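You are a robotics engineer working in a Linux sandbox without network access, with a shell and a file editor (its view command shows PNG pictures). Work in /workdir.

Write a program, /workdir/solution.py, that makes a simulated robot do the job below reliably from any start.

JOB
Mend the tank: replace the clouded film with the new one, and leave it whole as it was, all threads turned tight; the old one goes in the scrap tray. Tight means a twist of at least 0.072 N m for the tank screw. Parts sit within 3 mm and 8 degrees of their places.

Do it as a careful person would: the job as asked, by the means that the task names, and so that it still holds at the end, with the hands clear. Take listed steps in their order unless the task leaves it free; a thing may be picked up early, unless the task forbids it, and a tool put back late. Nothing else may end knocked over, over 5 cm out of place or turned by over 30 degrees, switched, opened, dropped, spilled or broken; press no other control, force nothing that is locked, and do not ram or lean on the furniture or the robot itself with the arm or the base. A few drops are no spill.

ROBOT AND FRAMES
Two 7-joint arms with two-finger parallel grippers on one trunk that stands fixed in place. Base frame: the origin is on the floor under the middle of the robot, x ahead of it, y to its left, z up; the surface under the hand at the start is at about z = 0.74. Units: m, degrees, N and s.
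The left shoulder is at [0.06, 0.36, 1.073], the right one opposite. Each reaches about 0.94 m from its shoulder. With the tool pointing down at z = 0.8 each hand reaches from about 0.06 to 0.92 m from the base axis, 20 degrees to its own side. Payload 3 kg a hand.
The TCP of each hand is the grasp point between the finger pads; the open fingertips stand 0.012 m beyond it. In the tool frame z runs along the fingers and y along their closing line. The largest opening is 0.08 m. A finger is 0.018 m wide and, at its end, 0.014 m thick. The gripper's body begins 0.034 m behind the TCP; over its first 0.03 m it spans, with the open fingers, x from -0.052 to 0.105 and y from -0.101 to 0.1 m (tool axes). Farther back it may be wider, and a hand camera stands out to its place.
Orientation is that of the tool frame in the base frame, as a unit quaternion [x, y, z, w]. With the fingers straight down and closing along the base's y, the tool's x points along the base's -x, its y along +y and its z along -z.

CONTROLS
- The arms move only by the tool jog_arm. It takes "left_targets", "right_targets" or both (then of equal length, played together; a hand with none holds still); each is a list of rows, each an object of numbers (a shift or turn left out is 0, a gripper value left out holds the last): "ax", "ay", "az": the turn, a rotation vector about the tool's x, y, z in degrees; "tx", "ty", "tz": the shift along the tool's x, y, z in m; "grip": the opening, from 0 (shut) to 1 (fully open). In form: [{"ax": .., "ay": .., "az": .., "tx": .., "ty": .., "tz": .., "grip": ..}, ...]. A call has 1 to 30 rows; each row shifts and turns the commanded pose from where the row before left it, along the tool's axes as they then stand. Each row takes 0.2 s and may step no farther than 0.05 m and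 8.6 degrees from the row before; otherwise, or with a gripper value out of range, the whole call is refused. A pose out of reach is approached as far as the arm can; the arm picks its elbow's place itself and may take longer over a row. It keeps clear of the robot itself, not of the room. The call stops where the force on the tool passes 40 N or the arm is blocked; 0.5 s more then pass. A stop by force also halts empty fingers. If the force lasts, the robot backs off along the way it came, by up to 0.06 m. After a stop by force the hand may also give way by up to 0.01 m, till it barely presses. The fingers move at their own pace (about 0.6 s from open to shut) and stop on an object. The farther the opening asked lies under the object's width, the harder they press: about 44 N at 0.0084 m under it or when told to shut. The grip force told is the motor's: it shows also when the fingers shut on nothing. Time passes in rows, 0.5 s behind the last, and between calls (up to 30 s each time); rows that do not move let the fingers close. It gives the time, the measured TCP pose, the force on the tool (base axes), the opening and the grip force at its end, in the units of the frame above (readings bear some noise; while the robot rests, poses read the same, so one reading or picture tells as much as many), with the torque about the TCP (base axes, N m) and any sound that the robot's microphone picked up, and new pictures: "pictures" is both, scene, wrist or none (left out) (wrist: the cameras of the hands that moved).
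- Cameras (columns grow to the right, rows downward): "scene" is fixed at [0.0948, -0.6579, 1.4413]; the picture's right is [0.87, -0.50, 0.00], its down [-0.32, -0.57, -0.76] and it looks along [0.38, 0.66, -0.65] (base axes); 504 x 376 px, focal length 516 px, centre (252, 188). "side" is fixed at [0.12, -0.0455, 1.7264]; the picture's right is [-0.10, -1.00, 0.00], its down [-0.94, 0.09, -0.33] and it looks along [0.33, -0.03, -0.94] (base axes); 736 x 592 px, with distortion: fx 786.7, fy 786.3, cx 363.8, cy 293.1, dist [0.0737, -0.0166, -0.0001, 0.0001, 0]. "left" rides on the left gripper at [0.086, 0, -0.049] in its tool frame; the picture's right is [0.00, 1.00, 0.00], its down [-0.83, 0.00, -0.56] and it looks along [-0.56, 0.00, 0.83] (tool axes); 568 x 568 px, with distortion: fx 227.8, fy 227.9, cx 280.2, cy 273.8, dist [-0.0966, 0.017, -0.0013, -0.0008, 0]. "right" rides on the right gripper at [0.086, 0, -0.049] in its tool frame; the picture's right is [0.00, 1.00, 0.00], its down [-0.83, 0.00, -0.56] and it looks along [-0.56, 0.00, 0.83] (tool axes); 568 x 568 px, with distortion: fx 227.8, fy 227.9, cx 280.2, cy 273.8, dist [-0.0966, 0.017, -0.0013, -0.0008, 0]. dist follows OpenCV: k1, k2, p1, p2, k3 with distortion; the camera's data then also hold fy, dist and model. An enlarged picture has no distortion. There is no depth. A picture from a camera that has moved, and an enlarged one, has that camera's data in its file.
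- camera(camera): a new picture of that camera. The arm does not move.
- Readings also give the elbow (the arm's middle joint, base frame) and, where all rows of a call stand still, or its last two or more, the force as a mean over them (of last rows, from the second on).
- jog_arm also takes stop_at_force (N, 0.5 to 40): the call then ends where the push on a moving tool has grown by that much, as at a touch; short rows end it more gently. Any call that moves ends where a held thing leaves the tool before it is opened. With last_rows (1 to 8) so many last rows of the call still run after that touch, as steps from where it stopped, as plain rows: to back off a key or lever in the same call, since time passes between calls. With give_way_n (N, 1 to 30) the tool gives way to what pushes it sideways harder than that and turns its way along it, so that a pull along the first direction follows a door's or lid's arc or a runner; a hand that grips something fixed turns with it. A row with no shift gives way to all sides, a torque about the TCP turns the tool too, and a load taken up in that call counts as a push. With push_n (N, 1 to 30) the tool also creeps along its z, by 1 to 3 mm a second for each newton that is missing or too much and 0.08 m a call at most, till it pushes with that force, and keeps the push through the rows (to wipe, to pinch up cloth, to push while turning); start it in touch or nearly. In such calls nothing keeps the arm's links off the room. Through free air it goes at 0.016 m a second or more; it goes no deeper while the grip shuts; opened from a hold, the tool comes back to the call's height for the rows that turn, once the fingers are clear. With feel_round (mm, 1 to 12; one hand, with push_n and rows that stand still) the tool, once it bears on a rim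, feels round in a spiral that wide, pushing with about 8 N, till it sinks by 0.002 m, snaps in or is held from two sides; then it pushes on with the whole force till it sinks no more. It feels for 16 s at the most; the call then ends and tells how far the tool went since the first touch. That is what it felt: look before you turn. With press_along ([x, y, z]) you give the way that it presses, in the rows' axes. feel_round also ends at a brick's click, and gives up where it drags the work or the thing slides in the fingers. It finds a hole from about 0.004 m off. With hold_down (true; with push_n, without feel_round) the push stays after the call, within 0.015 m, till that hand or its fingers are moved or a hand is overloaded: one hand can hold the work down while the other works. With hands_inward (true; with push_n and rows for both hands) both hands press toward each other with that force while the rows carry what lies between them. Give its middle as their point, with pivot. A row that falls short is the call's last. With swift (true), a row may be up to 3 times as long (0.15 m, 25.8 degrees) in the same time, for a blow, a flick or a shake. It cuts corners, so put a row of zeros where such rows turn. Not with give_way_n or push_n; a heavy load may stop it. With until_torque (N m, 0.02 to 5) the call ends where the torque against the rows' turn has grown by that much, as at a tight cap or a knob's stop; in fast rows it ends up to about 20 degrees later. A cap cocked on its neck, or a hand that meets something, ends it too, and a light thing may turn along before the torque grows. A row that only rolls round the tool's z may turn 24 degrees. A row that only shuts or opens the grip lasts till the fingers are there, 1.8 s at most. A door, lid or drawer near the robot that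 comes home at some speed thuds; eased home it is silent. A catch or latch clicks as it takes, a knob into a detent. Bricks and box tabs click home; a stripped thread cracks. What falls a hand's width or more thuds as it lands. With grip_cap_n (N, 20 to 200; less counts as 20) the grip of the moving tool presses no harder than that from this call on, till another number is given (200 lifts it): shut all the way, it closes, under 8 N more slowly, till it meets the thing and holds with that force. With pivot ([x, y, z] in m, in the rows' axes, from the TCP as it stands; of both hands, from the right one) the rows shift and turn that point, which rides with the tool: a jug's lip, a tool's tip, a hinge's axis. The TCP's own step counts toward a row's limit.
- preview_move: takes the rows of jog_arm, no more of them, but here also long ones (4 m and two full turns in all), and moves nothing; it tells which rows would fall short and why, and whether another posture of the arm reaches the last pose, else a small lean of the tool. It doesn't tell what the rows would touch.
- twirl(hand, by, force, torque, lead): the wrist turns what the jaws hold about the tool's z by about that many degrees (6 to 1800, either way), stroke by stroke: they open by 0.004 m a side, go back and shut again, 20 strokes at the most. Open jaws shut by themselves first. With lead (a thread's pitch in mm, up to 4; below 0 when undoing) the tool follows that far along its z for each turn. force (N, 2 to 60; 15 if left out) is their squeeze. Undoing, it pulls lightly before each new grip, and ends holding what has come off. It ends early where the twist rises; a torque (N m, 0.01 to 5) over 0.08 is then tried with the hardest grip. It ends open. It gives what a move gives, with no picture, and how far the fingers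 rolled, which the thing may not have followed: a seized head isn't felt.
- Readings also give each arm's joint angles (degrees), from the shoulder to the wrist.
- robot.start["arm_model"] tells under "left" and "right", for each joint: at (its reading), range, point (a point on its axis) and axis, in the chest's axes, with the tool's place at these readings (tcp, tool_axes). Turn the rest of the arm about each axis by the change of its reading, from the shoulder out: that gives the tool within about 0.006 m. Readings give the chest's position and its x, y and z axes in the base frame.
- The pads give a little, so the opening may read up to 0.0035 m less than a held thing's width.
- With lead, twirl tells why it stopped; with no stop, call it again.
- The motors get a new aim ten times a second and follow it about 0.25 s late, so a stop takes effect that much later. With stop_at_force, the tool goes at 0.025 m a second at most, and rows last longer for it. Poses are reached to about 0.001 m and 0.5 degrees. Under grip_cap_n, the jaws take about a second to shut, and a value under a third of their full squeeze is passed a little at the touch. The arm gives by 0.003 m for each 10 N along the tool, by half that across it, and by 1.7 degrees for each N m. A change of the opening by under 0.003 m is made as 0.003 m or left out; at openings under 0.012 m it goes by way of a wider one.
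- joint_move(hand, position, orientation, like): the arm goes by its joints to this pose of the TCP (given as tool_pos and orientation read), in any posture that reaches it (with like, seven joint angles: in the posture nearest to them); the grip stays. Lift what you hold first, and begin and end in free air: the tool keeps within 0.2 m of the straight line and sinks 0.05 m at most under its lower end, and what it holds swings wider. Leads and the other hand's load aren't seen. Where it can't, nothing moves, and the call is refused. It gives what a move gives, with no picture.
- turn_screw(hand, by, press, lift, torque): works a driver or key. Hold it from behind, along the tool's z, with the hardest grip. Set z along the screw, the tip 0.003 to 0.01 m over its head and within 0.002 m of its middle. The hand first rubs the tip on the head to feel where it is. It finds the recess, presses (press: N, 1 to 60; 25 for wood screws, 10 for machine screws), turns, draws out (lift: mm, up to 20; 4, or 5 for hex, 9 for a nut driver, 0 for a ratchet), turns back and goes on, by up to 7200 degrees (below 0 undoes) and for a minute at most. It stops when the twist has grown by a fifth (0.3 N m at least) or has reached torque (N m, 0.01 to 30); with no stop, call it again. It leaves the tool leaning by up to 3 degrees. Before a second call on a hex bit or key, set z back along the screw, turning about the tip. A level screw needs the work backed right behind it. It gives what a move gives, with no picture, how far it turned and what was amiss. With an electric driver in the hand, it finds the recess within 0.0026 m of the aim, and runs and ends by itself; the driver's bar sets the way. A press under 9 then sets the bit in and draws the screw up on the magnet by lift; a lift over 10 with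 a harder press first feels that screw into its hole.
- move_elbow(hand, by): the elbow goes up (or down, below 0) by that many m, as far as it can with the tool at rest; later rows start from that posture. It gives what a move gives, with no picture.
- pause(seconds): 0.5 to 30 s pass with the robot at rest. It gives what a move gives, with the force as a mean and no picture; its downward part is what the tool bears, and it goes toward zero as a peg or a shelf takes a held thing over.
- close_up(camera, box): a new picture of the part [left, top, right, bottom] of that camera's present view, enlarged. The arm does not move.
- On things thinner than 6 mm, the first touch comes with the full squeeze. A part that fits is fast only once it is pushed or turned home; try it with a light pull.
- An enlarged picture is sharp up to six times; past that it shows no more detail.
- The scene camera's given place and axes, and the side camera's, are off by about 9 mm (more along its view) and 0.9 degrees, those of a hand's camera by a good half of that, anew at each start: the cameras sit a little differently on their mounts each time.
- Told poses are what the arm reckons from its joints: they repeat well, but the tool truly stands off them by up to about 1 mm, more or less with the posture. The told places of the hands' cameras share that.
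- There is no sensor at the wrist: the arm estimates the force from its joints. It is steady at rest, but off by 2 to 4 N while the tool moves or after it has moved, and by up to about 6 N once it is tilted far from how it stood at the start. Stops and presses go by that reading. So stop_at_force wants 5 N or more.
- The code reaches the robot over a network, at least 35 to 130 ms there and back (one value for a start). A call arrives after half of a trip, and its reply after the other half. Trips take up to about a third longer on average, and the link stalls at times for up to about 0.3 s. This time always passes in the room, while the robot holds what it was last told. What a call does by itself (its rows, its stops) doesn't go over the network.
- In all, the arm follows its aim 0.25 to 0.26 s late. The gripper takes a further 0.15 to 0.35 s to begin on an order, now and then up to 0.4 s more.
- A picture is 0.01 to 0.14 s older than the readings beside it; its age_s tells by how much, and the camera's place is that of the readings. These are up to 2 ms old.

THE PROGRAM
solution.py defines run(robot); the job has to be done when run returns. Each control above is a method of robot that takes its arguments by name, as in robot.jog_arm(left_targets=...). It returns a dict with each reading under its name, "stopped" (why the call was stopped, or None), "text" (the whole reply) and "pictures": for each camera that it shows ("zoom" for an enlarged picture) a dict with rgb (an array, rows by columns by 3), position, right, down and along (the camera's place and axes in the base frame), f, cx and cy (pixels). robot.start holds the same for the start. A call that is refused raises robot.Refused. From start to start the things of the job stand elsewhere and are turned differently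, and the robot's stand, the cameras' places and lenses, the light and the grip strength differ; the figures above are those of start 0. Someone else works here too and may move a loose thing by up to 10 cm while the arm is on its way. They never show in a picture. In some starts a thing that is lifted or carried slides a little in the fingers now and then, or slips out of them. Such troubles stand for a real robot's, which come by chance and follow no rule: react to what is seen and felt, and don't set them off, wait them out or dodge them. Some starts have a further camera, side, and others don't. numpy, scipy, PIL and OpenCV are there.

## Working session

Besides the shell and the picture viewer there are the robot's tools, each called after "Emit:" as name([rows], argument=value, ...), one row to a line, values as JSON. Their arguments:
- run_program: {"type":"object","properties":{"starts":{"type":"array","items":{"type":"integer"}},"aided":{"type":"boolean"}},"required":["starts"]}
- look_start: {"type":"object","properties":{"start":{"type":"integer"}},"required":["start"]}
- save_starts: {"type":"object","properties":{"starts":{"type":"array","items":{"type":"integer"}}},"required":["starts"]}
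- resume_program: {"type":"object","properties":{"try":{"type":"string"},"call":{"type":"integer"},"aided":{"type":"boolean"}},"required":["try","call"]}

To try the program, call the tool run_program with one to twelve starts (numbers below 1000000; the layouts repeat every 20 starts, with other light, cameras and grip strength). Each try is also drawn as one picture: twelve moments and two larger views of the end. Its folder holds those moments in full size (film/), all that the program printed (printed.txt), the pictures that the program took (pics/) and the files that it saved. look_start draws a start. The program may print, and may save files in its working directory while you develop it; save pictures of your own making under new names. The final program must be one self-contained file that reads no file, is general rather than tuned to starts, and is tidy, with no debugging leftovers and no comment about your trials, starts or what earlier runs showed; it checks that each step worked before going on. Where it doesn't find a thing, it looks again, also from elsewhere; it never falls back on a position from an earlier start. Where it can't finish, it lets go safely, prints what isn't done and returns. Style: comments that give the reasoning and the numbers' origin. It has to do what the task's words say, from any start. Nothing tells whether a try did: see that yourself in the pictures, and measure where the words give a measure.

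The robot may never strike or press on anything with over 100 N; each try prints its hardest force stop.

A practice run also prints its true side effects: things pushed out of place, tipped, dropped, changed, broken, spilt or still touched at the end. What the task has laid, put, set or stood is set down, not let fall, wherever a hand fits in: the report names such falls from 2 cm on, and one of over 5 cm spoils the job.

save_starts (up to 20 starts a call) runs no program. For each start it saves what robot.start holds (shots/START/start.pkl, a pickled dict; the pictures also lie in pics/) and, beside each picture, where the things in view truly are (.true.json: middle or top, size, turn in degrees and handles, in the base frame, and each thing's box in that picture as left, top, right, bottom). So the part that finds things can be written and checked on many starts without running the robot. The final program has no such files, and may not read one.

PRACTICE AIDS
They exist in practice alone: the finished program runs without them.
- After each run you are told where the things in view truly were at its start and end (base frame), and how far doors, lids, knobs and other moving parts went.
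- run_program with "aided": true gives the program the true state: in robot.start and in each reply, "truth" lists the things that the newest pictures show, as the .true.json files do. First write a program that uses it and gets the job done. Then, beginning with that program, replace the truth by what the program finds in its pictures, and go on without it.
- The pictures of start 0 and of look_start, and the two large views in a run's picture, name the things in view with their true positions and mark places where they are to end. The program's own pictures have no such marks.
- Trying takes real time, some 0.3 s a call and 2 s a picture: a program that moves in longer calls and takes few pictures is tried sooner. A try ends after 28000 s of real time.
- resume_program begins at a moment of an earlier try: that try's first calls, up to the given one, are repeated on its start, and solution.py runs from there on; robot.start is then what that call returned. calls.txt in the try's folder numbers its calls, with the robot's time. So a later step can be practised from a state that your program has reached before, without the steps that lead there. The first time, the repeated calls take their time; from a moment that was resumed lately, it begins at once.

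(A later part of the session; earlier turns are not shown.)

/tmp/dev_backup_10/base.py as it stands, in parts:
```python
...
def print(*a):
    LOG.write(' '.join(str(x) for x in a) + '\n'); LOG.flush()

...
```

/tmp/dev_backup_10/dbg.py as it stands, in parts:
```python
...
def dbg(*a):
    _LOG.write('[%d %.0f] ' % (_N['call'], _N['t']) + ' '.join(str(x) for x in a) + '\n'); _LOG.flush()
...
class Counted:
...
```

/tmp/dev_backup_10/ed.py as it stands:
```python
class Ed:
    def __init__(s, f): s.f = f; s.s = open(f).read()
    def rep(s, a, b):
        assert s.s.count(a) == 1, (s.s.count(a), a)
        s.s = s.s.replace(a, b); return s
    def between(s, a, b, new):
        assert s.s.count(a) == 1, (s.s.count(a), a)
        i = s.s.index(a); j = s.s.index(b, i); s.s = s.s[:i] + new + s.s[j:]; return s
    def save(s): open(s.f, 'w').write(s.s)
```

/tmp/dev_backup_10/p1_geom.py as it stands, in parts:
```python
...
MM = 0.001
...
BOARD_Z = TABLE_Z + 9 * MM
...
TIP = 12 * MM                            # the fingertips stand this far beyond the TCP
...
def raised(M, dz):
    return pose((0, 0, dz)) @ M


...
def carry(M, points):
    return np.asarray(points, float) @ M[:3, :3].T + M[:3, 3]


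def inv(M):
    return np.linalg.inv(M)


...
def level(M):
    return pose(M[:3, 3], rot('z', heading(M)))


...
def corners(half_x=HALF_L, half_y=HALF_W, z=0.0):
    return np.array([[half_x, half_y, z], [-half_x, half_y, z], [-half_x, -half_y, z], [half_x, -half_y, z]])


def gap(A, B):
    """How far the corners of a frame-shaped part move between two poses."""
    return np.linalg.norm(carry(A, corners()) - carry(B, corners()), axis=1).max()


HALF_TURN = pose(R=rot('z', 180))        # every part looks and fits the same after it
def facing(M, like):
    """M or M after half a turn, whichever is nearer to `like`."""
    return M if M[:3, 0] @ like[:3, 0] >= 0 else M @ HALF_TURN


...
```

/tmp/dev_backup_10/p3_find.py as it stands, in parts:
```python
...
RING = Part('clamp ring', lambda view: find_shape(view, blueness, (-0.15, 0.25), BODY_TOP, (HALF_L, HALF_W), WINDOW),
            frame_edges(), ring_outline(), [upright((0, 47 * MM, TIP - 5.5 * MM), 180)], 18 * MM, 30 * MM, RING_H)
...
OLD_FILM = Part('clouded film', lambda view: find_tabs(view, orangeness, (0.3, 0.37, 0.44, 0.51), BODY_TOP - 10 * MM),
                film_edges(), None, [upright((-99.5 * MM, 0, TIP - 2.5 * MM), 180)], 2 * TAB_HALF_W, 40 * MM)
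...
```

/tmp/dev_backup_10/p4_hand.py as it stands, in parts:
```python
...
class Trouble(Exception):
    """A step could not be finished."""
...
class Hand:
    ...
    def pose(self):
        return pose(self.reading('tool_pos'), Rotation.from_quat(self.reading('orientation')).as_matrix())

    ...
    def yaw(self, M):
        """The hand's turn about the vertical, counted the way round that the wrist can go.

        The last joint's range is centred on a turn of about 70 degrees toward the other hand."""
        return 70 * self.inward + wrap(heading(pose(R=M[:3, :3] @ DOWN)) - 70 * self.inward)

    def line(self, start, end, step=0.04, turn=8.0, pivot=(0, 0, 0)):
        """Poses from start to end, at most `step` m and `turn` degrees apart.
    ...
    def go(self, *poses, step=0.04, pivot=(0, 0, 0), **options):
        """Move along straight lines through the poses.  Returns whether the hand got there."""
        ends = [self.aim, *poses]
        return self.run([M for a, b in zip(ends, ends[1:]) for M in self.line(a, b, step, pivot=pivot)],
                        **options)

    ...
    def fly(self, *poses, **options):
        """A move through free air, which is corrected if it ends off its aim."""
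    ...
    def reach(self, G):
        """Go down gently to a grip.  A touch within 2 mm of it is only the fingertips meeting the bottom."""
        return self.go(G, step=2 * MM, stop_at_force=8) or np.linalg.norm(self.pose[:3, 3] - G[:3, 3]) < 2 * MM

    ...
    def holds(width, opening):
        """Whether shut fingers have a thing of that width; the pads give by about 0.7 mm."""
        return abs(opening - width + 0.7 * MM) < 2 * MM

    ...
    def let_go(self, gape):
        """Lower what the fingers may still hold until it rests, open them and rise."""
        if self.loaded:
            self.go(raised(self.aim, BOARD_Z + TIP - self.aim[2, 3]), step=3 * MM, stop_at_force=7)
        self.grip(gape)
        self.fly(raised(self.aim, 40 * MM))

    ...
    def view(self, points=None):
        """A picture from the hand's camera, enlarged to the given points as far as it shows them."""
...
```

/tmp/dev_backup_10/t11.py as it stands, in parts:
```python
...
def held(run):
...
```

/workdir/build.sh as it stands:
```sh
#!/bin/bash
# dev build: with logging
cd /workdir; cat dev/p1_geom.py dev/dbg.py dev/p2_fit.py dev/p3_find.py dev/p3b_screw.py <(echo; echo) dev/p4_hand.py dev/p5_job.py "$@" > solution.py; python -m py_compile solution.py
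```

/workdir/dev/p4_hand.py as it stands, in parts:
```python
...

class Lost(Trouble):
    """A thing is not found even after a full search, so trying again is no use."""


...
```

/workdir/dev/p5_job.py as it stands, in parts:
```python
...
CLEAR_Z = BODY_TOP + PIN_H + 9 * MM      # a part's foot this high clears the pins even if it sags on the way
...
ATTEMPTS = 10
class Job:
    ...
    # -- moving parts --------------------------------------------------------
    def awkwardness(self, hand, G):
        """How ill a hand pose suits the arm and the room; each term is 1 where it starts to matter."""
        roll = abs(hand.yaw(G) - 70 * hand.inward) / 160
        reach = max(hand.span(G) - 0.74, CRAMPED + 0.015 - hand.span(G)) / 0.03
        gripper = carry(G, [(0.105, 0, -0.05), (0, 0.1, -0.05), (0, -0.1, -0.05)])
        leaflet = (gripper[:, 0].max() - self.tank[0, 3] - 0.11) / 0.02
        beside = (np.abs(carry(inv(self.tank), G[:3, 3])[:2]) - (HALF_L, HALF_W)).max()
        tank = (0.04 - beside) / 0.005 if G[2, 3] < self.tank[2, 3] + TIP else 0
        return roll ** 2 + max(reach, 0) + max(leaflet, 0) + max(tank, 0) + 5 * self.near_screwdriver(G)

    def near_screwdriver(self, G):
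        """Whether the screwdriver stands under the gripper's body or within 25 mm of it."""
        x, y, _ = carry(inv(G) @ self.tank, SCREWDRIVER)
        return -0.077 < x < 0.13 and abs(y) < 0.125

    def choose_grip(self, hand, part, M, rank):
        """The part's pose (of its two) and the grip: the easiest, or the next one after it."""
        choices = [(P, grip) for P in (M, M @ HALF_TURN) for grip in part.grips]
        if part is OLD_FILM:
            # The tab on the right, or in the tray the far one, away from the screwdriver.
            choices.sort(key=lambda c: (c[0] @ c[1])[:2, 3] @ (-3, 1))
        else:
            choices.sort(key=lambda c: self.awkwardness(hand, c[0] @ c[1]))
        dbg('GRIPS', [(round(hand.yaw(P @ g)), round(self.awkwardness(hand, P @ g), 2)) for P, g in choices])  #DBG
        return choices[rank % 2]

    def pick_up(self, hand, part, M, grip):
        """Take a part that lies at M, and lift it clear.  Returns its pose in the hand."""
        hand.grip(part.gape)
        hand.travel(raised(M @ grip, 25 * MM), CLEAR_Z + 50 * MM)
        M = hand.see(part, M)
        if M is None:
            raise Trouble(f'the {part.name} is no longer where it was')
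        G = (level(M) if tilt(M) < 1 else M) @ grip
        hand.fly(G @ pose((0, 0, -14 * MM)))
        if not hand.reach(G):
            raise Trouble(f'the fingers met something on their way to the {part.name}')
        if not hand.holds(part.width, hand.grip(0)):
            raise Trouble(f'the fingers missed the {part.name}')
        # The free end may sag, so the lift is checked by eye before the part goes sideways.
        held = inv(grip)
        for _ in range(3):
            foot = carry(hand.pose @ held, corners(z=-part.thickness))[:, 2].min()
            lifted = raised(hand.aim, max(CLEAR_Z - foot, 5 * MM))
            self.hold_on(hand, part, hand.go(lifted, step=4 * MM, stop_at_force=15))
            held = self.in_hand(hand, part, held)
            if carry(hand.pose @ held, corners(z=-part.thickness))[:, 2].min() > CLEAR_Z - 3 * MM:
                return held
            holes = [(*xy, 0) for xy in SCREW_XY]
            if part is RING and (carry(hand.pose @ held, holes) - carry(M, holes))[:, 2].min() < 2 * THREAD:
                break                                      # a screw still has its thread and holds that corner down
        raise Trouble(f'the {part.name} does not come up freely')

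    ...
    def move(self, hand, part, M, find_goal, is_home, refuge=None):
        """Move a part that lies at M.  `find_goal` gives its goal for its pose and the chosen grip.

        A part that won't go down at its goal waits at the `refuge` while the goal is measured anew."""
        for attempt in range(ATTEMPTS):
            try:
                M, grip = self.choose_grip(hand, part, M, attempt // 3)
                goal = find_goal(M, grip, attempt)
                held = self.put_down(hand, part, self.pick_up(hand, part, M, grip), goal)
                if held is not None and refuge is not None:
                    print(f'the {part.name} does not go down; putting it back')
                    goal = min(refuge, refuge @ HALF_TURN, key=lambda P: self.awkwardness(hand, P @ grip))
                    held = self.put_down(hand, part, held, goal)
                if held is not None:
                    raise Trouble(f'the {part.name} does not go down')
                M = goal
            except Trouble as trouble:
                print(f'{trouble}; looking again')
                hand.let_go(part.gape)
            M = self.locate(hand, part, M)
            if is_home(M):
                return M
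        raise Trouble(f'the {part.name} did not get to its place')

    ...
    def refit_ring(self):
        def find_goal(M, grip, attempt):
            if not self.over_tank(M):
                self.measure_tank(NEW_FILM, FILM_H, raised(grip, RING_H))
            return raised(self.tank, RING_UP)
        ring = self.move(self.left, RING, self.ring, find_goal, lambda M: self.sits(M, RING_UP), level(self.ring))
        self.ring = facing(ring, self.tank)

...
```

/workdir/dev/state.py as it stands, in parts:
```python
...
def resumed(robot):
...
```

```bash
cd /workdir && python - <<'EOF'
import sys; sys.path.insert(0,'dev')
from ed import Ed
e = Ed('dev/p5_job.py')
e.rep('''    def awkwardness(self, hand, G):
''', '''    def awkwardness(self, hand, G, gape):
''')
e.rep('''        return roll ** 2 + max(reach, 0) + max(leaflet, 0) + max(tank, 0) + 5 * self.near_screwdriver(G)
''', '''        # A part that leans has no room for a finger beside its low edge.
        board = (BOARD_Z - carry(G, corners(9 * MM, gape / 2 + 14 * MM, TIP))[:, 2].min()) / (1.5 * MM)
        return roll ** 2 + np.maximum([reach, leaflet, tank, board], 0).sum() + 5 * self.near_screwdriver(G)
''')
e.between('    def choose_grip(', '    def pick_up(', '''    def choose_grip(self, hand, part, M, vary):
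        """The part's pose (of its two) and the grip: the easiest, or to `vary` it the next, unless that is far worse."""
        def cost(choice):
            G = choice[0] @ choice[1]
            # The old film is taken by its right tab, or in the tray by the far one, away from the screwdriver.
            return G[:2, 3] @ (-3, 1) if part is OLD_FILM else self.awkwardness(hand, G, part.gape)
        best, second = sorted(((P, grip) for P in (M, M @ HALF_TURN) for grip in part.grips), key=cost)[:2]
        dbg('GRIPS', vary, [(round(hand.yaw(c[0] @ c[1])), round(cost(c), 2)) for c in (best, second)])  #DBG
        return second if vary and cost(second) < cost(best) + 2.5 else best

''')
e.rep('''        hand.fly(G @ pose((0, 0, -14 * MM)))
        if not hand.reach(G):
            raise Trouble(f'the fingers met something on their way to the {part.name}')
        if not hand.holds(part.width, hand.grip(0)):
            raise Trouble(f'the fingers missed the {part.name}')
''', '''        if not (hand.fly(G @ pose((0, 0, -14 * MM)), stop_at_force=12) and hand.reach(G)):
            raise Missed(f'the fingers met something on their way to the {part.name}')
        if not hand.holds(part.width, hand.grip(0)):
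            raise Missed(f'the fingers missed the {part.name}')
''')
e.rep('''        for attempt in range(ATTEMPTS):
            try:
                M, grip = self.choose_grip(hand, part, M, attempt // 3)
''', '''        missed = False
        for attempt in range(ATTEMPTS):
            try:
                M, grip = self.choose_grip(hand, part, M, missed or attempt % 4 == 3)
''')
e.rep('''key=lambda P: self.awkwardness(hand, P @ grip))''', '''key=lambda P: self.awkwardness(hand, P @ grip, part.gape))''')
e.rep('''                M = goal
            except Trouble as trouble:
                print(f'{trouble}; looking again')
                hand.let_go(part.gape)
''', '''                M, missed = goal, False
            except Trouble as trouble:
                print(f'{trouble}; looking again')
                hand.let_go(part.gape)
                missed = isinstance(trouble, Missed) and not missed        # the grips then take turns
''')
e.save()
e = Ed('dev/p4_hand.py')
e.rep('''class Lost(Trouble):''', '''class Missed(Trouble):
    """The fingers did not get hold of a part, so another grip may do better."""


class Lost(Trouble):''')
e.save()
EOF
cat > dev/xdrop.py <<'EOF'


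DROPS = []
_put_down = Job.put_down
def dropping(self, hand, part, held, goal):
    if not DROPS: return _put_down(self, hand, part, held, goal)
    s = DROPS.pop(0)
    end = raised(goal, CLEAR_Z + part.thickness - goal[2, 3]) @ inv(held)
    way = hand.line(hand.aim, end, 0.004, 2.0, pivot=held[:3, 3])
    stop = way[min(int(s * len(way)), len(way) - 1)]
    hand.go(stop, step=0.025, pivot=held[:3, 3])
    dbg('STEP drop', part.name, s)
    hand.run([part.width + 8 * MM, 0.0] if part.width < 0 else [part.width + 10 * MM])
    raise Trouble('dropped at %.2f' % s)
Job.put_down = dropping
EOF
cat > dev/x24.py <<'EOF'


def run(robot):
    job = resumed(robot)
    for h in (job.left, job.right): h.aim = h.pose
    job.left.view()
    spot = level(job.ring)
    for s in (0.45, 0.6, 0.75, 0.88, 0.96, 0.3):
        DROPS[:] = [s]
        try:
            job.refit_ring(); print('OK', s, 'call', _N['call'])
        except Trouble as t:
            print('FAILED', s, t, 'call', _N['call']); break
        job.ring = facing(job.move(job.left, RING, job.ring, lambda *a: spot, lambda M: gap(facing(M, spot), spot) < 15 * MM), spot)
EOF
python dev/mkstate.py runs/058_start205/refit_ring.pkl > dev/state.py; head -1 dev/state.py; ./build.sh dev/state.py dev/xdrop.py dev/x24.py; tail -1 runs/058_start205/calls.txt
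```

```text
# runs/058_start205/refit_ring.pkl call 540
540 931.8 s close_up
```

Emit:
resume_program(try="058_start205", call=540, aided=true)

```text
start 205: the program ran to its end; ended at 1502 s after 444 calls; force stops 0; side effects: none; picture: runs/059_start205/film.png
truly, at the start (base frame, m): film middle [0.513, 0.254, 0.766], turned -148.0 degrees; blue clamp ring middle [0.53, 0.025, 0.782], turned -90.0 degrees; tank screw middle [0.483, 0.075, 0.78], turned -90.0 degrees; tank screw middle [0.483, -0.025, 0.78], turned -90.0 degrees; tank screw middle [0.577, 0.075, 0.78], turned -90.0 degrees; tank screw middle [0.577, -0.025, 0.78], turned -90.0 degrees; clouded film middle [0.53, 0.025, 0.783], turned -90.0 degrees; scrap tray top [0.5, -0.205, 0.753], turned 90.0 degrees; scrap tray middle [0.5, -0.205, 0.76], turned -90.0 degrees; resin tank leaflet middle [0.75, -0.013, 0.873], turned -89.0 degrees; resin tank body middle [0.53, 0.025, 0.769], turned -90.0 degrees; stubby screwdriver middle [0.335, -0.142, 0.797], turned 95.0 degrees; teal work t-shirt middle [0.799, 0.416, 0.781], its own corners (two of the hem, then the upper outer ends) [[0.843, 0.551, 0.742], [0.817, 0.415, 0.741], [0.722, 0.501, 0.743], [0.877, 0.485, 0.741]], the middle of its top edge [0.79, 0.276, 0.749], 13% lying open; resin tank parts board middle [0.46, 0.025, 0.759], turned -90.0 degrees; folded teal t-shirt middle [0.476, 0.541, 0.769], turned -89.0 degrees; folded teal t-shirt middle [0.493, 0.546, 0.749], turned -91.0 degrees
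truly, at the end (base frame, m): film middle [0.531, 0.026, 0.783], turned 90.0 degrees; blue clamp ring middle [0.386, 0.006, 0.753], turned -90.0 degrees; tank screw middle [0.345, 0.292, 0.758], turned -35.0 degrees; tank screw middle [0.346, 0.191, 0.758], turned 32.0 degrees; tank screw middle [0.346, 0.225, 0.758], turned -104.0 degrees; tank screw middle [0.346, 0.258, 0.758], turned 163.0 degrees; clouded film middle [0.499, -0.204, 0.761], turned 0.0 degrees; scrap tray top [0.501, -0.203, 0.753], turned 90.0 degrees; resin tank parts board middle [0.461, 0.027, 0.759], turned -90.0 degrees; stubby screwdriver middle [0.336, -0.14, 0.797], turned 95.0 degrees; resin tank body middle [0.531, 0.026, 0.769], turned -90.0 degrees; scrap tray middle [0.501, -0.203, 0.76], turned -90.0 degrees; resin tank leaflet middle [0.75, -0.013, 0.873], turned -89.0 degrees
dropped at 0.45; looking again
OK 0.45 call 587
dropped at 0.60; looking again
OK 0.6 call 656
dropped at 0.75; looking again
the clamp ring slipped or was held back; looking again
OK 0.75 call 741
dropped at 0.88; looking again
OK 0.88 call 807
dropped at 0.96; looking again
OK 0.96 call 873
dropped at 0.30; looking again
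the clamp ring slipped or was held back; looking again
OK 0.3 call 963
```

```bash
cd /workdir; cat > D <<'EOF'
#!/bin/bash
# D run [from to]: log of part moves
grep -E "STEP|PRINT|GRIPS|stopped|truth|SITS|LANDED" runs/$1/log.txt | awk -v a=${2:-0} -v b=${3:-99999} '{n=substr($1,2)+0; if(n>=a && n<=b) print}' | sed -E "s/ +/ /g; s/\[ /[/g; s/ \]/]/g; s/'//g; s/\((tanksc|resint),[^)]*\),?//g; s/err \[[^]]*\] //; s/M \[[^]]*\] //; s/J7.*EE \[[^]]*\]//; s/\(the readings.*//; s/\{stopped: \"?stopped in row [0-9]+ \((left|right) hand\): the force on the tool//; s/as much as was asked.*/asked/; s/np.float64//g" | grep -v "truth \[\]" | cut -c1-${4:-190}
EOF
chmod +x D; ./D 059_start205 | grep -A7 "STEP drop" | grep -v "^--"
```

```text
[556 951] STEP drop clamp ring 0.45
[557 952] PRINT dropped at 0.45; looking again
[561 955] truth [(bluecl,[0.452,0.016,0.773],-90.0,21)]
[566 962] SITS [-11.32 80.15 -9.03 -21.76 -0.13 0.03]
[566 962] GRIPS False [(90, (1.0)), (-90, (3.89))]
[576 977] truth [(bluecl,[0.451,0.016,0.824],-90.0,21)]
[579 984] truth [(bluecl,[0.532,0.027,0.802],91.0,0)]
[583 989] truth [(bluecl,[0.531,0.026,0.782],90.0,0)]
[622 1036] STEP drop clamp ring 0.6
[623 1036] PRINT dropped at 0.60; looking again
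[627 1040] truth [(bluecl,[0.443,0.02,0.771],90.0,19)]
[632 1046] SITS [-7.09 89.73 -11.33 -19.36 -0.34 0.07]
[632 1046] GRIPS False [(90, (1.0)), (-90, (3.44))]
[645 1068] truth [(bluecl,[0.442,0.02,0.82],90.0,19)]
[648 1075] truth [(bluecl,[0.53,0.028,0.801],-90.0,0)]
[652 1080] truth [(film,[0.531,0.026,0.783],90.0,0),(bluecl,[0.531,0.026,0.782],-90.0,0)]
[692 1128] STEP drop clamp ring 0.75
[693 1130] PRINT dropped at 0.75; looking again
[697 1133] truth [(film,[0.53,0.026,0.783],90.0,0),(bluecl,[0.435,0.017,0.77],-90.0,18),]
[702 1139] SITS [-9.82 95.93 -12.02 -17.97 -0.33 -0.1]
[702 1139] GRIPS False [(89, (0.99)), (-91, (2.83))]
[713 1159] l 13 {stop_at_force: 15} at [477.9 16.4 834.2] yaw 90 F [2.3 -2.6 -1.4] open 0.0/33  {stopped: stopped in row 11 (left hand): the held thing left the tool; the commanded pose is n
[713 1159] PRINT the clamp ring slipped or was held back; looking again
[717 1162] truth [(bluecl,[0.44,0.021,0.771],-90.0,19)]
[776 1246] STEP drop clamp ring 0.88
[777 1247] PRINT dropped at 0.88; looking again
[781 1250] truth [(bluecl,[0.511,0.024,0.79],90.0,11)]
[786 1257] SITS [-2.85 18.8 8.08 -12.01 -0.43 0.16]
[786 1257] GRIPS False [(-90, (0.02)), (90, (1.16))]
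[796 1270] truth [(bluecl,[0.511,0.024,0.814],90.0,11)]
[799 1273] truth [(bluecl,[0.529,0.027,0.802],90.0,1)]
[803 1278] truth [(bluecl,[0.53,0.027,0.782],90.0,0)]
[842 1325] STEP drop clamp ring 0.96
[843 1326] PRINT dropped at 0.96; looking again
[847 1329] truth [(bluecl,[0.526,0.026,0.792],90.0,11)]
[852 1336] SITS [-0.6 4.75 10.87 -11.62 -0.26 0.15]
[852 1336] GRIPS False [(-90, (0.02)), (90, (1.89))]
[862 1349] truth [(bluecl,[0.526,0.027,0.814],90.0,12)]
[865 1351] truth [(bluecl,[0.53,0.027,0.802],90.0,1)]
[869 1356] truth [(film,[0.531,0.026,0.783],90.0,0),(bluecl,[0.531,0.026,0.782],90.0,0)]
[908 1402] STEP drop clamp ring 0.3
[909 1403] PRINT dropped at 0.30; looking again
[913 1406] truth [(bluecl,[0.432,0.013,0.769],90.0,17)]
[918 1413] SITS [-14.13 98.81 -13.23 -17.26 -0.32 -0.36]
[918 1413] GRIPS False [(89, (0.99)), (-91, (2.78))]
[931 1435] truth [(bluecl,[0.431,0.012,0.819],90.0,17)]
[932 1441] l 25 {stop_at_force: 9} at [482.4 26.2 812.6] yaw -90 F [-0.2 -0.3 0.8] open 0.0/34  {stopped: stopped in row 25 (left hand): the held thing left the tool; the commanded pose is n
[933 1442] PRINT the clamp ring slipped or was held back; looking again
```

```bash
cd /workdir && cp -r dev /tmp/dev_backup_11 && cat > dev/x25.py <<'EOF'


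def run(robot):
    rnd = np.random.default_rng(int(abs(sum(robot.start['left_tool_pos']) + sum(robot.start['right_tool_pos'])) * 1e4))
    robot = Counted(robot); job = Job(robot)
    for step, span in ((job.get_ready, None), (job.undo_screws, None), (job.park_ring, (0.0, 0.7)), (job.scrap_old_film, (0.05, 0.9)), (job.fit_new_film, (0.4, 1.0))):
        dbg('STEP', step.__name__); save(job, step.__name__)
        DROPS[:] = [rnd.uniform(*span)] if span else []
        try:
            step()
        except (Trouble, robot.Refused) as t:
            print('FAILED', step.__name__, t); return
    print('all recovered')
EOF
./build.sh dev/xdrop.py dev/x25.py
```

```text
(no output)
```

Emit:
run_program(starts=[101,106,113,118], aided=true)

```text
start 101: the program ran to its end; ended at 468 s after 231 calls; force stops 0; side effects: none; picture: runs/060_start101/film.png
truly, at the start (base frame, m): film middle [0.547, 0.228, 0.765], turned -109.0 degrees; blue clamp ring middle [0.63, 0.025, 0.782], turned -90.0 degrees; tank screw middle [0.583, 0.075, 0.78], turned -90.0 degrees; tank screw middle [0.583, -0.025, 0.78], turned -90.0 degrees; tank screw middle [0.677, 0.075, 0.78], turned -90.0 degrees; tank screw middle [0.677, -0.025, 0.78], turned -90.0 degrees; clouded film middle [0.63, 0.025, 0.783], turned -90.0 degrees; scrap tray top [0.6, -0.205, 0.753], turned 90.0 degrees; folded teal t-shirt middle [0.576, 0.541, 0.769], turned -89.0 degrees; scrap tray middle [0.6, -0.205, 0.76], turned -90.0 degrees; folded teal t-shirt middle [0.593, 0.546, 0.749], turned -91.0 degrees; stubby screwdriver middle [0.435, -0.142, 0.797], turned 95.0 degrees; resin tank body middle [0.63, 0.025, 0.769], turned -90.0 degrees; resin tank leaflet middle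 [0.861, -0.025, 0.873], turned -84.0 degrees; resin tank parts board middle [0.56, 0.025, 0.759], turned -90.0 degrees; teal work t-shirt middle [0.899, 0.416, 0.781], its own corners (two of the hem, then the upper outer ends) [[0.943, 0.551, 0.742], [0.917, 0.415, 0.741], [0.822, 0.502, 0.743], [0.977, 0.485, 0.741]], the middle of its top edge [0.89, 0.276, 0.749], 13% lying open
truly, at the end (base frame, m): film middle [0.547, 0.229, 0.765], turned -109.0 degrees; blue clamp ring middle [0.539, 0.02, 0.771], turned -90.0 degrees; tank screw middle [0.494, 0.072, 0.758], turned -90.0 degrees; tank screw middle [0.493, -0.029, 0.758], turned -159.0 degrees; tank screw middle [0.583, 0.069, 0.787], turned 159.0 degrees; tank screw middle [0.583, -0.03, 0.787], turned 21.0 degrees; clouded film middle [0.63, 0.027, 0.783], turned -90.0 degrees; scrap tray top [0.6, -0.204, 0.753], turned 90.0 degrees; resin tank body middle [0.629, 0.026, 0.769], turned -90.0 degrees; resin tank parts board middle [0.56, 0.026, 0.759], turned -90.0 degrees; stubby screwdriver middle [0.435, -0.141, 0.797], turned 95.0 degrees; scrap tray middle [0.6, -0.204, 0.76], turned -90.0 degrees; resin tank leaflet middle [0.861, -0.025, 0.873], turned -84.0 degrees
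dropped at 0.34; looking again
the fingers met something on their way to the clamp ring; looking again
the fingers met something on their way to the clamp ring; looking again
the clamp ring is not seen in the hand; looking again
the fingers met something on their way to the clamp ring; looking again
the fingers met something on their way to the clamp ring; looking again
the fingers met something on their way to the clamp ring; looking again
the fingers met something on their way to the clamp ring; looking again
the fingers met something on their way to the clamp ring; looking again
the fingers met something on their way to the clamp ring; looking again
FAILED park_ring the clamp ring did not get to its place

start 106: the program ran to its end; ended at 492 s after 221 calls; force stops 0; side effects: none; picture: runs/060_start106/film.png
truly, at the start (base frame, m): film middle [0.542, 0.152, 0.763], turned 78.0 degrees; blue clamp ring middle [0.53, -0.075, 0.782], turned -90.0 degrees; tank screw middle [0.483, -0.025, 0.78], turned -90.0 degrees; tank screw middle [0.483, -0.125, 0.78], turned -90.0 degrees; tank screw middle [0.577, -0.025, 0.78], turned -90.0 degrees; tank screw middle [0.577, -0.125, 0.78], turned -90.0 degrees; clouded film middle [0.53, -0.075, 0.783], turned -90.0 degrees; scrap tray top [0.5, -0.305, 0.753], turned 90.0 degrees; resin tank leaflet middle [0.748, -0.049, 0.873], turned -93.0 degrees; scrap tray middle [0.5, -0.305, 0.76], turned -90.0 degrees; stubby screwdriver middle [0.335, -0.242, 0.797], turned 95.0 degrees; teal work t-shirt middle [0.799, 0.315, 0.781], its own corners (two of the hem, then the upper outer ends) [[0.843, 0.451, 0.742], [0.817, 0.315, 0.741], [0.722, 0.401, 0.743], [0.878, 0.385, 0.741]],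 the middle of its top edge [0.79, 0.176, 0.749], 13% lying open; resin tank body middle [0.53, -0.075, 0.769], turned -90.0 degrees; resin tank parts board middle [0.46, -0.075, 0.759], turned -90.0 degrees; folded teal t-shirt middle [0.477, 0.441, 0.769], turned -89.0 degrees
truly, at the end (base frame, m): film middle [0.543, 0.152, 0.763], turned 78.0 degrees; blue clamp ring middle [0.387, -0.093, 0.753], turned 90.0 degrees; tank screw middle [0.435, -0.142, 0.758], turned -18.0 degrees; tank screw middle [0.435, -0.042, 0.758], turned 90.0 degrees; tank screw middle [0.341, -0.143, 0.758], turned -162.0 degrees; tank screw middle [0.341, -0.042, 0.758], turned 18.0 degrees; clouded film middle [0.508, -0.244, 0.777], turned -24.0 degrees; scrap tray top [0.501, -0.305, 0.753], turned 90.0 degrees; stubby screwdriver middle [0.336, -0.242, 0.797], turned 95.0 degrees; scrap tray middle [0.501, -0.305, 0.76], turned -90.0 degrees; folded teal t-shirt middle [0.477, 0.441, 0.769], turned -89.0 degrees; resin tank body middle [0.531, -0.075, 0.769], turned -90.0 degrees; resin tank parts board middle [0.461, -0.075, 0.759], turned -90.0 degrees; folded teal t-shirt middle [0.494, 0.446, 0.749], turned -91.0 degrees; resin tank leaflet middle [0.748, -0.049, 0.873], turned -93.0 degrees
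dropped at 0.40; looking again
dropped at 0.72; looking again
FAILED scrap_old_film the scrap tray is nowhere in sight

start 113: the program ran to its end; ended at 595 s after 298 calls; force stops 0; side effects: none; picture: runs/060_start113/film.png
truly, at the start (base frame, m): film middle [0.526, 0.358, 0.766], turned -167.0 degrees; blue clamp ring middle [0.58, 0.125, 0.782], turned -90.0 degrees; tank screw middle [0.533, 0.175, 0.78], turned -90.0 degrees; tank screw middle [0.533, 0.075, 0.78], turned -90.0 degrees; tank screw middle [0.627, 0.175, 0.78], turned -90.0 degrees; tank screw middle [0.627, 0.075, 0.78], turned -90.0 degrees; clouded film middle [0.58, 0.125, 0.783], turned -90.0 degrees; scrap tray top [0.55, -0.105, 0.753], turned 90.0 degrees; stubby screwdriver middle [0.385, -0.042, 0.797], turned 95.0 degrees; scrap tray middle [0.55, -0.105, 0.76], turned -90.0 degrees; folded teal t-shirt middle [0.527, 0.641, 0.769], turned -89.0 degrees; folded teal t-shirt middle [0.544, 0.646, 0.749], turned -91.0 degrees; resin tank parts board middle [0.51, 0.125, 0.759], turned -90.0 degrees; resin tank body middle [0.58, 0.125, 0.769], turned -90.0 degrees; teal work t-shirt middle [0.849, 0.515, 0.781], its own corners (two of the hem, then the upper outer ends) [[0.893, 0.651, 0.742], [0.867, 0.515, 0.741], [0.772, 0.601, 0.743], [0.928, 0.585, 0.741]], the middle of its top edge [0.84, 0.376, 0.749], 13% lying open
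truly, at the end (base frame, m): film middle [0.58, 0.123, 0.783], turned -90.0 degrees; blue clamp ring middle [0.435, 0.104, 0.753], turned 90.0 degrees; tank screw middle [0.483, 0.055, 0.758], turned 125.0 degrees; tank screw middle [0.483, 0.155, 0.758], turned 91.0 degrees; tank screw middle [0.389, 0.055, 0.758], turned -178.0 degrees; tank screw middle [0.389, 0.153, 0.758], turned 124.0 degrees; clouded film middle [0.548, -0.105, 0.761], turned 0.0 degrees; scrap tray top [0.55, -0.106, 0.753], turned 90.0 degrees; resin tank body middle [0.58, 0.124, 0.769], turned -90.0 degrees; resin tank parts board middle [0.51, 0.124, 0.759], turned -90.0 degrees; resin tank leaflet middle [0.808, 0.042, 0.873], turned -91.0 degrees; stubby screwdriver middle [0.385, -0.043, 0.797], turned 95.0 degrees; scrap tray middle [0.55, -0.106, 0.76], turned -90.0 degrees; teal work t-shirt middle [0.849, 0.515, 0.781], its own corners (two of the hem, then the upper outer ends) [[0.893, 0.651, 0.742], [0.867, 0.515, 0.741], [0.772, 0.601, 0.743], [0.928, 0.585, 0.741]], the middle of its top edge [0.84, 0.376, 0.749], 13% lying open; folded teal t-shirt middle [0.527, 0.641, 0.769], turned -89.0 degrees; folded teal t-shirt middle [0.544, 0.646, 0.749], turned -91.0 degrees
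dropped at 0.68; looking again
dropped at 0.18; looking again
dropped at 0.95; looking again
all recovered

start 118: the program ran to its end; ended at 3042 s after 1819 calls; force stops 9, the hardest at 40 N; side effects: none; picture: runs/060_start118/film.png
truly, at the start (base frame, m): film middle [0.549, 0.224, 0.764], turned 107.0 degrees; blue clamp ring middle [0.53, 0.025, 0.782], turned -90.0 degrees; tank screw middle [0.483, 0.075, 0.78], turned -90.0 degrees; tank screw middle [0.483, -0.025, 0.78], turned -90.0 degrees; tank screw middle [0.577, 0.075, 0.78], turned -90.0 degrees; tank screw middle [0.577, -0.025, 0.78], turned -90.0 degrees; clouded film middle [0.53, 0.025, 0.783], turned -90.0 degrees; scrap tray top [0.5, -0.205, 0.753], turned 90.0 degrees; scrap tray middle [0.5, -0.205, 0.76], turned -90.0 degrees; stubby screwdriver middle [0.335, -0.142, 0.797], turned 95.0 degrees; teal work t-shirt middle [0.799, 0.415, 0.781], its own corners (two of the hem, then the upper outer ends) [[0.843, 0.551, 0.742], [0.817, 0.415, 0.741], [0.722, 0.501, 0.743], [0.878, 0.485, 0.741]], the middle of its top edge [0.79, 0.276, 0.749], 13% lying open; resin tank leaflet middle [0.759, 0.041, 0.873], turned -92.0 degrees; resin tank body middle [0.53, 0.025, 0.769], turned -90.0 degrees; resin tank parts board middle [0.46, 0.025, 0.759], turned -90.0 degrees; folded teal t-shirt middle [0.477, 0.541, 0.769], turned -89.0 degrees; folded teal t-shirt middle [0.494, 0.546, 0.749], turned -91.0 degrees
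truly, at the end (base frame, m): film middle [0.548, 0.224, 0.763], turned 106.0 degrees; blue clamp ring middle [0.396, 0.012, 0.753], turned -97.0 degrees; tank screw middle [0.357, 0.069, 0.758], turned -169.0 degrees; tank screw middle [0.345, -0.03, 0.758], turned -97.0 degrees; tank screw middle [0.383, 0.042, 0.752], turned 94.0 degrees; tank screw middle [0.438, -0.042, 0.758], turned -60.0 degrees; clouded film middle [0.532, 0.026, 0.783], turned -90.0 degrees; scrap tray top [0.5, -0.205, 0.753], turned 90.0 degrees; resin tank parts board middle [0.46, 0.025, 0.759], turned -90.0 degrees; resin tank body middle [0.531, 0.026, 0.769], turned -90.0 degrees; stubby screwdriver middle [0.335, -0.142, 0.797], turned 95.0 degrees; scrap tray middle [0.5, -0.205, 0.76], turned -90.0 degrees; resin tank leaflet middle [0.759, 0.041, 0.873], turned -92.0 degrees
dropped at 0.04; looking again
a screw does not go into its hole; trying again
a screw is not seen in the fingers; trying again
a screw does not go into its hole; trying again
a screw lies badly in the fingers; trying again
a screw does not go into its hole; trying again
a screw does not go into its hole; trying again
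a screw does not go into its hole; trying again
a screw lies badly in the fingers; trying again
a screw lies badly in the fingers; trying again
a screw does not go into its hole; trying again
a screw lies badly in the fingers; trying again
a screw is not seen in the fingers; trying again
a screw is not seen in the fingers; trying again
a screw is no longer held by its head; trying again
a screw is not seen in the fingers; trying again
a screw lies badly in the fingers; trying again
a screw lies badly in the fingers; trying again
a screw lies badly in the fingers; trying again
a screw lies badly in the fingers; trying again
a screw is not seen in the fingers; trying again
a screw lies badly in the fingers; trying again
a screw is not seen in the fingers; trying again
a screw is no longer held by its head; trying again
a screw lies badly in the fingers; trying again
a screw is not seen in the fingers; trying again
a screw is not seen in the fingers; trying again
a screw is no longer held by its head; trying again
a screw lies badly in the fingers; trying again
a screw is no longer held by its head; trying again
a screw is not seen in the fingers; trying again
a screw is no longer held by its head; trying again
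a screw lies badly in the fingers; trying again
a screw is not seen in the fingers; trying again
a screw is not seen in the fingers; trying again
a screw is not seen in the fingers; trying again
a screw is not seen in the fingers; trying again
a screw lies badly in the fingers; trying again
a screw is not seen in the fingers; trying again
a screw lies badly in the fingers; trying again
a screw lies badly in the fingers; trying again
FAILED park_ring a screw lies badly in the fingers
```

```bash
cd /workdir; ./D 060_start101 115 231 200 | head -50
```

```text
[115 357] STEP park_ring
[115 357] GRIPS False [(-90, (0.02)), (90, (2.85))]
[119 361] truth [(bluecl,[0.629,0.027,0.782],-90.0,0),(clouded,[0.629,0.027,0.783],-90.0,0)]
[125 368] truth [(bluecl,[0.628,0.027,0.802],-90.0,0),]
[126 369] STEP drop clamp ring 0.33773600490730077
[127 370] PRINT dropped at 0.34; looking again
[131 372] truth [(bluecl,[0.553,0.019,0.774],-90.0,22),]
[131 372] GRIPS False [(-90, (9.61)), (90, (12.79))]
[131 372] SITS [1.04 0.99 -7.13 -0.45 -0.03 0.04]
[135 376] truth [(bluecl,[0.546,0.021,0.772],-90.0,20),]
[138 380] l 8 {stop_at_force: 8} at [579. 27. 797.2] yaw -90 F [0.4 -1.7 3.2] open 31.1/0   changed by asked
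[138 380] PRINT the fingers met something on their way to the clamp ring; looking again
[143 383] truth [(bluecl,[0.545,0.021,0.772],-90.0,20),]
[143 383] GRIPS True [(-90, (9.61)), (90, (12.76))]
[143 383] SITS [1.3 0.91 -8.06 -0.95 0.16 -0.16]
[149 389] l 7 {stop_at_force: 8} at [579.8 26.8 787.8] yaw -90 F [0.3 0.1 1.] open 31.1/0   changed by asked
[149 389] PRINT the fingers met something on their way to the clamp ring; looking again
[153 392] truth [(bluecl,[0.54,0.021,0.771],-90.0,19),]
[153 392] GRIPS True [(-90, (9.64)), (90, (12.76))]
[153 392] SITS [1.33 0.8 -7.53 -0.51 0.15 -0.17]
[164 405] truth [(bluecl,[0.539,0.022,0.8],-90.0,19),]
[166 406] PRINT the clamp ring is not seen in the hand; looking again
[167 409] l 21 {stop_at_force: 7} at [583.3 27. 791.8] yaw -90 F [0.2 -1. 1.3] open 18.6/39   changed by asked
[171 412] truth [(bluecl,[0.539,0.021,0.771],-90.0,19),]
[171 412] GRIPS False [(-90, (9.69)), (90, (12.75))]
[171 412] SITS [1.33 0.62 -6.53 0.11 -0.07 -0.02]
[177 419] l 7 {stop_at_force: 8} at [580.3 27.1 788.5] yaw -90 F [-0.7 -0.4 1.] open 29.7/0   changed by asked
[177 419] PRINT the fingers met something on their way to the clamp ring; looking again
[181 422] GRIPS True [(-90, (9.73)), (90, (12.69))]
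[181 422] SITS [1.03 0.37 -7.45 -0.35 0.13 -0.12]
[187 428] l 7 {stop_at_force: 8} at [579.8 27. 787.8] yaw -90 F [-0.1 0. 1.7] open 29.7/0   changed by asked
[187 428] PRINT the fingers met something on their way to the clamp ring; looking again
[191 431] truth [(bluecl,[0.539,0.02,0.771],-90.0,19),(clouded,[0.63,0.027,0.783],-90.0,0)]
[191 431] GRIPS False [(-90, (9.82)), (90, (12.62))]
[191 431] SITS [0.76 -0.09 -7.57 -0.46 0.12 -0.12]
[197 437] l 7 {stop_at_force: 8} at [580. 26.4 788.2] yaw -90 F [0. 0.7 2.8] open 29.7/0   changed by asked
[197 437] PRINT the fingers met something on their way to the clamp ring; looking again
[201 440] GRIPS True [(-90, (9.82)), (90, (12.63))]
[201 440] SITS [0.92 -0.04 -7.45 -0.35 0.08 -0.12]
[207 446] l 7 {stop_at_force: 8} at [580.1 26.6 788.1] yaw -90 F [-1.1 0. 1.8] open 29.7/0   changed by asked
[207 446] PRINT the fingers met something on their way to the clamp ring; looking again
[211 449] GRIPS False [(-90, (9.82)), (90, (12.63))]
[211 449] SITS [0.79 -0.06 -7.32 -0.36 0.11 -0.16]
[217 456] l 8 {stop_at_force: 8} at [579.8 27. 788.1] yaw -90 F [0.6 0.3 3.1] open 29.7/0   changed by asked
[217 456] PRINT the fingers met something on their way to the clamp ring; looking again
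[221 458] GRIPS True [(-90, (9.81)), (90, (12.63))]
[221 458] SITS [0.87 -0.05 -7.52 -0.51 0.12 -0.15]
[227 465] l 8 {stop_at_force: 8} at [579.8 26.8 788.] yaw -90 F [-0.9 0.7 1.2] open 29.7/0   changed by asked
[227 465] PRINT the fingers met something on their way to the clamp ring; looking again
[231 468] PRINT FAILED park_ring the clamp ring did not get to its place
```

```bash
cd /workdir && ./L 060_start106 200 221 220 | grep -E "fit|PRINT|STEP|truth" | sed 's/paint.*//' | head -30; ls runs/060_start106/*.jpg | tail -5; ls runs/060_start106/pics | tail -12; echo; ./D 060_start118 115 175 200 | head -20; ./L 060_start118 150 260 260 | grep -E "HOLE|PRINT|fit clamp|MEASURED|truth" | sed 's/paint.*//' | head -40
```

```text
[201 472] truth [(clouded,[0.508,-0.244,0.777],-24.0,11)]
[201 472] fit clouded_film share 0.56 pose [534.09 -73.96 773.21] head 89.40 tilt 1.51 moved [0.44 -2.05 -5.12 -0.93 1.19 -0.07] 
[206 477] fit clouded_film share 0.85 pose [508.22 -243.5 772.84] head 155.91 tilt 10.45 moved [0.05 -6.59 7.84 -9.67 -3.97 -3.78] 
[211 482] fit scrap_tray share 0.72 pose [502.25 -305.04 771.02] head -0.12 tilt 0.14 moved [0.25 -0.04 0.02 -0.07 -0.12 -0.12] 
[216 487] fit scrap_tray share 0.72 pose [503.97 -305.39 770.45] head -0.17 tilt 0.26 moved [1.97 -0.39 -0.55 0.09 0.24 -0.17] 
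[221 492] fit scrap_tray share 0.72 pose [503.31 -306. 770.3] head -0.22 tilt 0.13 moved [4.31 -1. -0.7 -0.05 0.12 -0.22] 
[221 492] PRINT FAILED scrap_old_film the scrap tray is nowhere in sight
runs/060_start106/fit_201_clouded_film.jpg
runs/060_start106/fit_206_clouded_film.jpg
runs/060_start106/fit_211_scrap_tray.jpg
runs/060_start106/fit_216_scrap_tray.jpg
runs/060_start106/fit_221_scrap_tray.jpg
249_right.json
249_right.png
251_zoom.json
251_zoom.png
254_right.json
254_right.png
256_zoom.json
256_zoom.png
259_right.json
259_right.png
261_zoom.json
261_zoom.png

[115 352] STEP park_ring
[115 352] GRIPS False [(-90, (0.02)), (90, (2.84))]
[125 363] truth [(bluecl,[0.528,0.027,0.802],-90.0,0),]
[126 364] STEP drop clamp ring 0.041397913083203175
[127 365] PRINT dropped at 0.04; looking again
[131 368] truth [(bluecl,[0.52,0.025,0.791],-90.0,11),]
[131 368] GRIPS False [(-90, (0.02)), (90, (2.24))]
[131 368] SITS [-0.52 8.64 6.77 -3.37 0.13 -0.06]
[141 379] truth [(bluecl,[0.519,0.026,0.809],-90.0,8),]
[144 386] truth [(bluecl,[0.384,0.006,0.802],-90.0,0),]
[148 391] truth [(bluecl,[0.385,0.006,0.753],-90.0,0),]
[148 391] LANDED clamp ring True [0.34 -0.46 0.2 0.01 0.17 0.18]
[152 395] truth [(tanksc,[0.339,0.058,0.758],-148.0,25),(tanksc,[0.34,-0.043,0.758],-92.0,19),(tanksc,[0.433,0.058,0.758],107.0,25),(tanksc,[0.434,-0.044,0.758],-57.0,19)]
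[152 395] fit clamp_ring share 0.95 pose [384.18 6.59 757.04] head 90.05 tilt 0.31 moved [0.3 -0.46 0.04 -0.23 0.21 0.23] 
[155 398] fit clamp_ring share 0.96 pose [383.91 6.66 757.17] head 90.09 tilt 0.27 moved [0.08 0.27 0.14 0.05 -0.02 0.04] 
[157 399] HOLE score 0.15 off [3.61 2.92 7.95] axis [-0.16 -0.19 -0.97]
[173 421] MEASURED 2 [340.7 60.03 765.57] [-0.5 -0.34 -0.8] miss 0.20 length 11.0
[188 443] MEASURED 2 [434.62 60.82 766.08] [-0.49 -0.36 -0.79] miss 0.02 length 11.8
[206 475] MEASURED 2 [435.01 60.74 765.54] [-0.14 -0.29 -0.95] miss 0.17 length 15.5
[214 489] truth [(tanksc,[0.335,0.054,0.771],118.0,24)]
[220 504] truth [(tanksc,[0.335,0.056,0.77],121.0,10),(clouded,[0.53,0.027,0.783],-90.0,0),(resint,[0.53,0.026,0.769],-90.0,0)]
[224 508] truth [(bluecl,[0.386,0.007,0.753],-90.0,0),(tanksc,[0.341,0.059,0.758],-151.0,25),(tanksc,[0.34,-0.043,0.758],-91.0,19),(tanksc,[0.337,0.056,0.772],121.0,1),(tanksc,[0.434,-0.044,0.758],-56.0,19)]
[228 512] truth [(tanksc,[0.337,0.055,0.771],122.0,1)]
[232 516] truth [(tanksc,[0.336,0.057,0.772],121.0,1)]
[236 521] truth [(tanksc,[0.336,0.056,0.772],121.0,1)]
[240 525] truth [(tanksc,[0.34,-0.042,0.758],-91.0,19),(tanksc,[0.338,0.055,0.772],121.0,1)]
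[244 529] truth [(tanksc,[0.336,0.055,0.772],121.0,1)]
[248 533] truth [(tanksc,[0.338,0.056,0.772],121.0,0)]
[252 537] truth [(tanksc,[0.335,0.057,0.772],121.0,1)]
[256 542] truth [(bluecl,[0.386,0.007,0.753],-91.0,0),(tanksc,[0.341,0.059,0.758],-150.0,25),(tanksc,[0.337,0.057,0.772],121.0,0)]
[260 546] truth [(tanksc,[0.341,0.059,0.758],-149.0,25),(tanksc,[0.337,0.055,0.772],121.0,1)]
```

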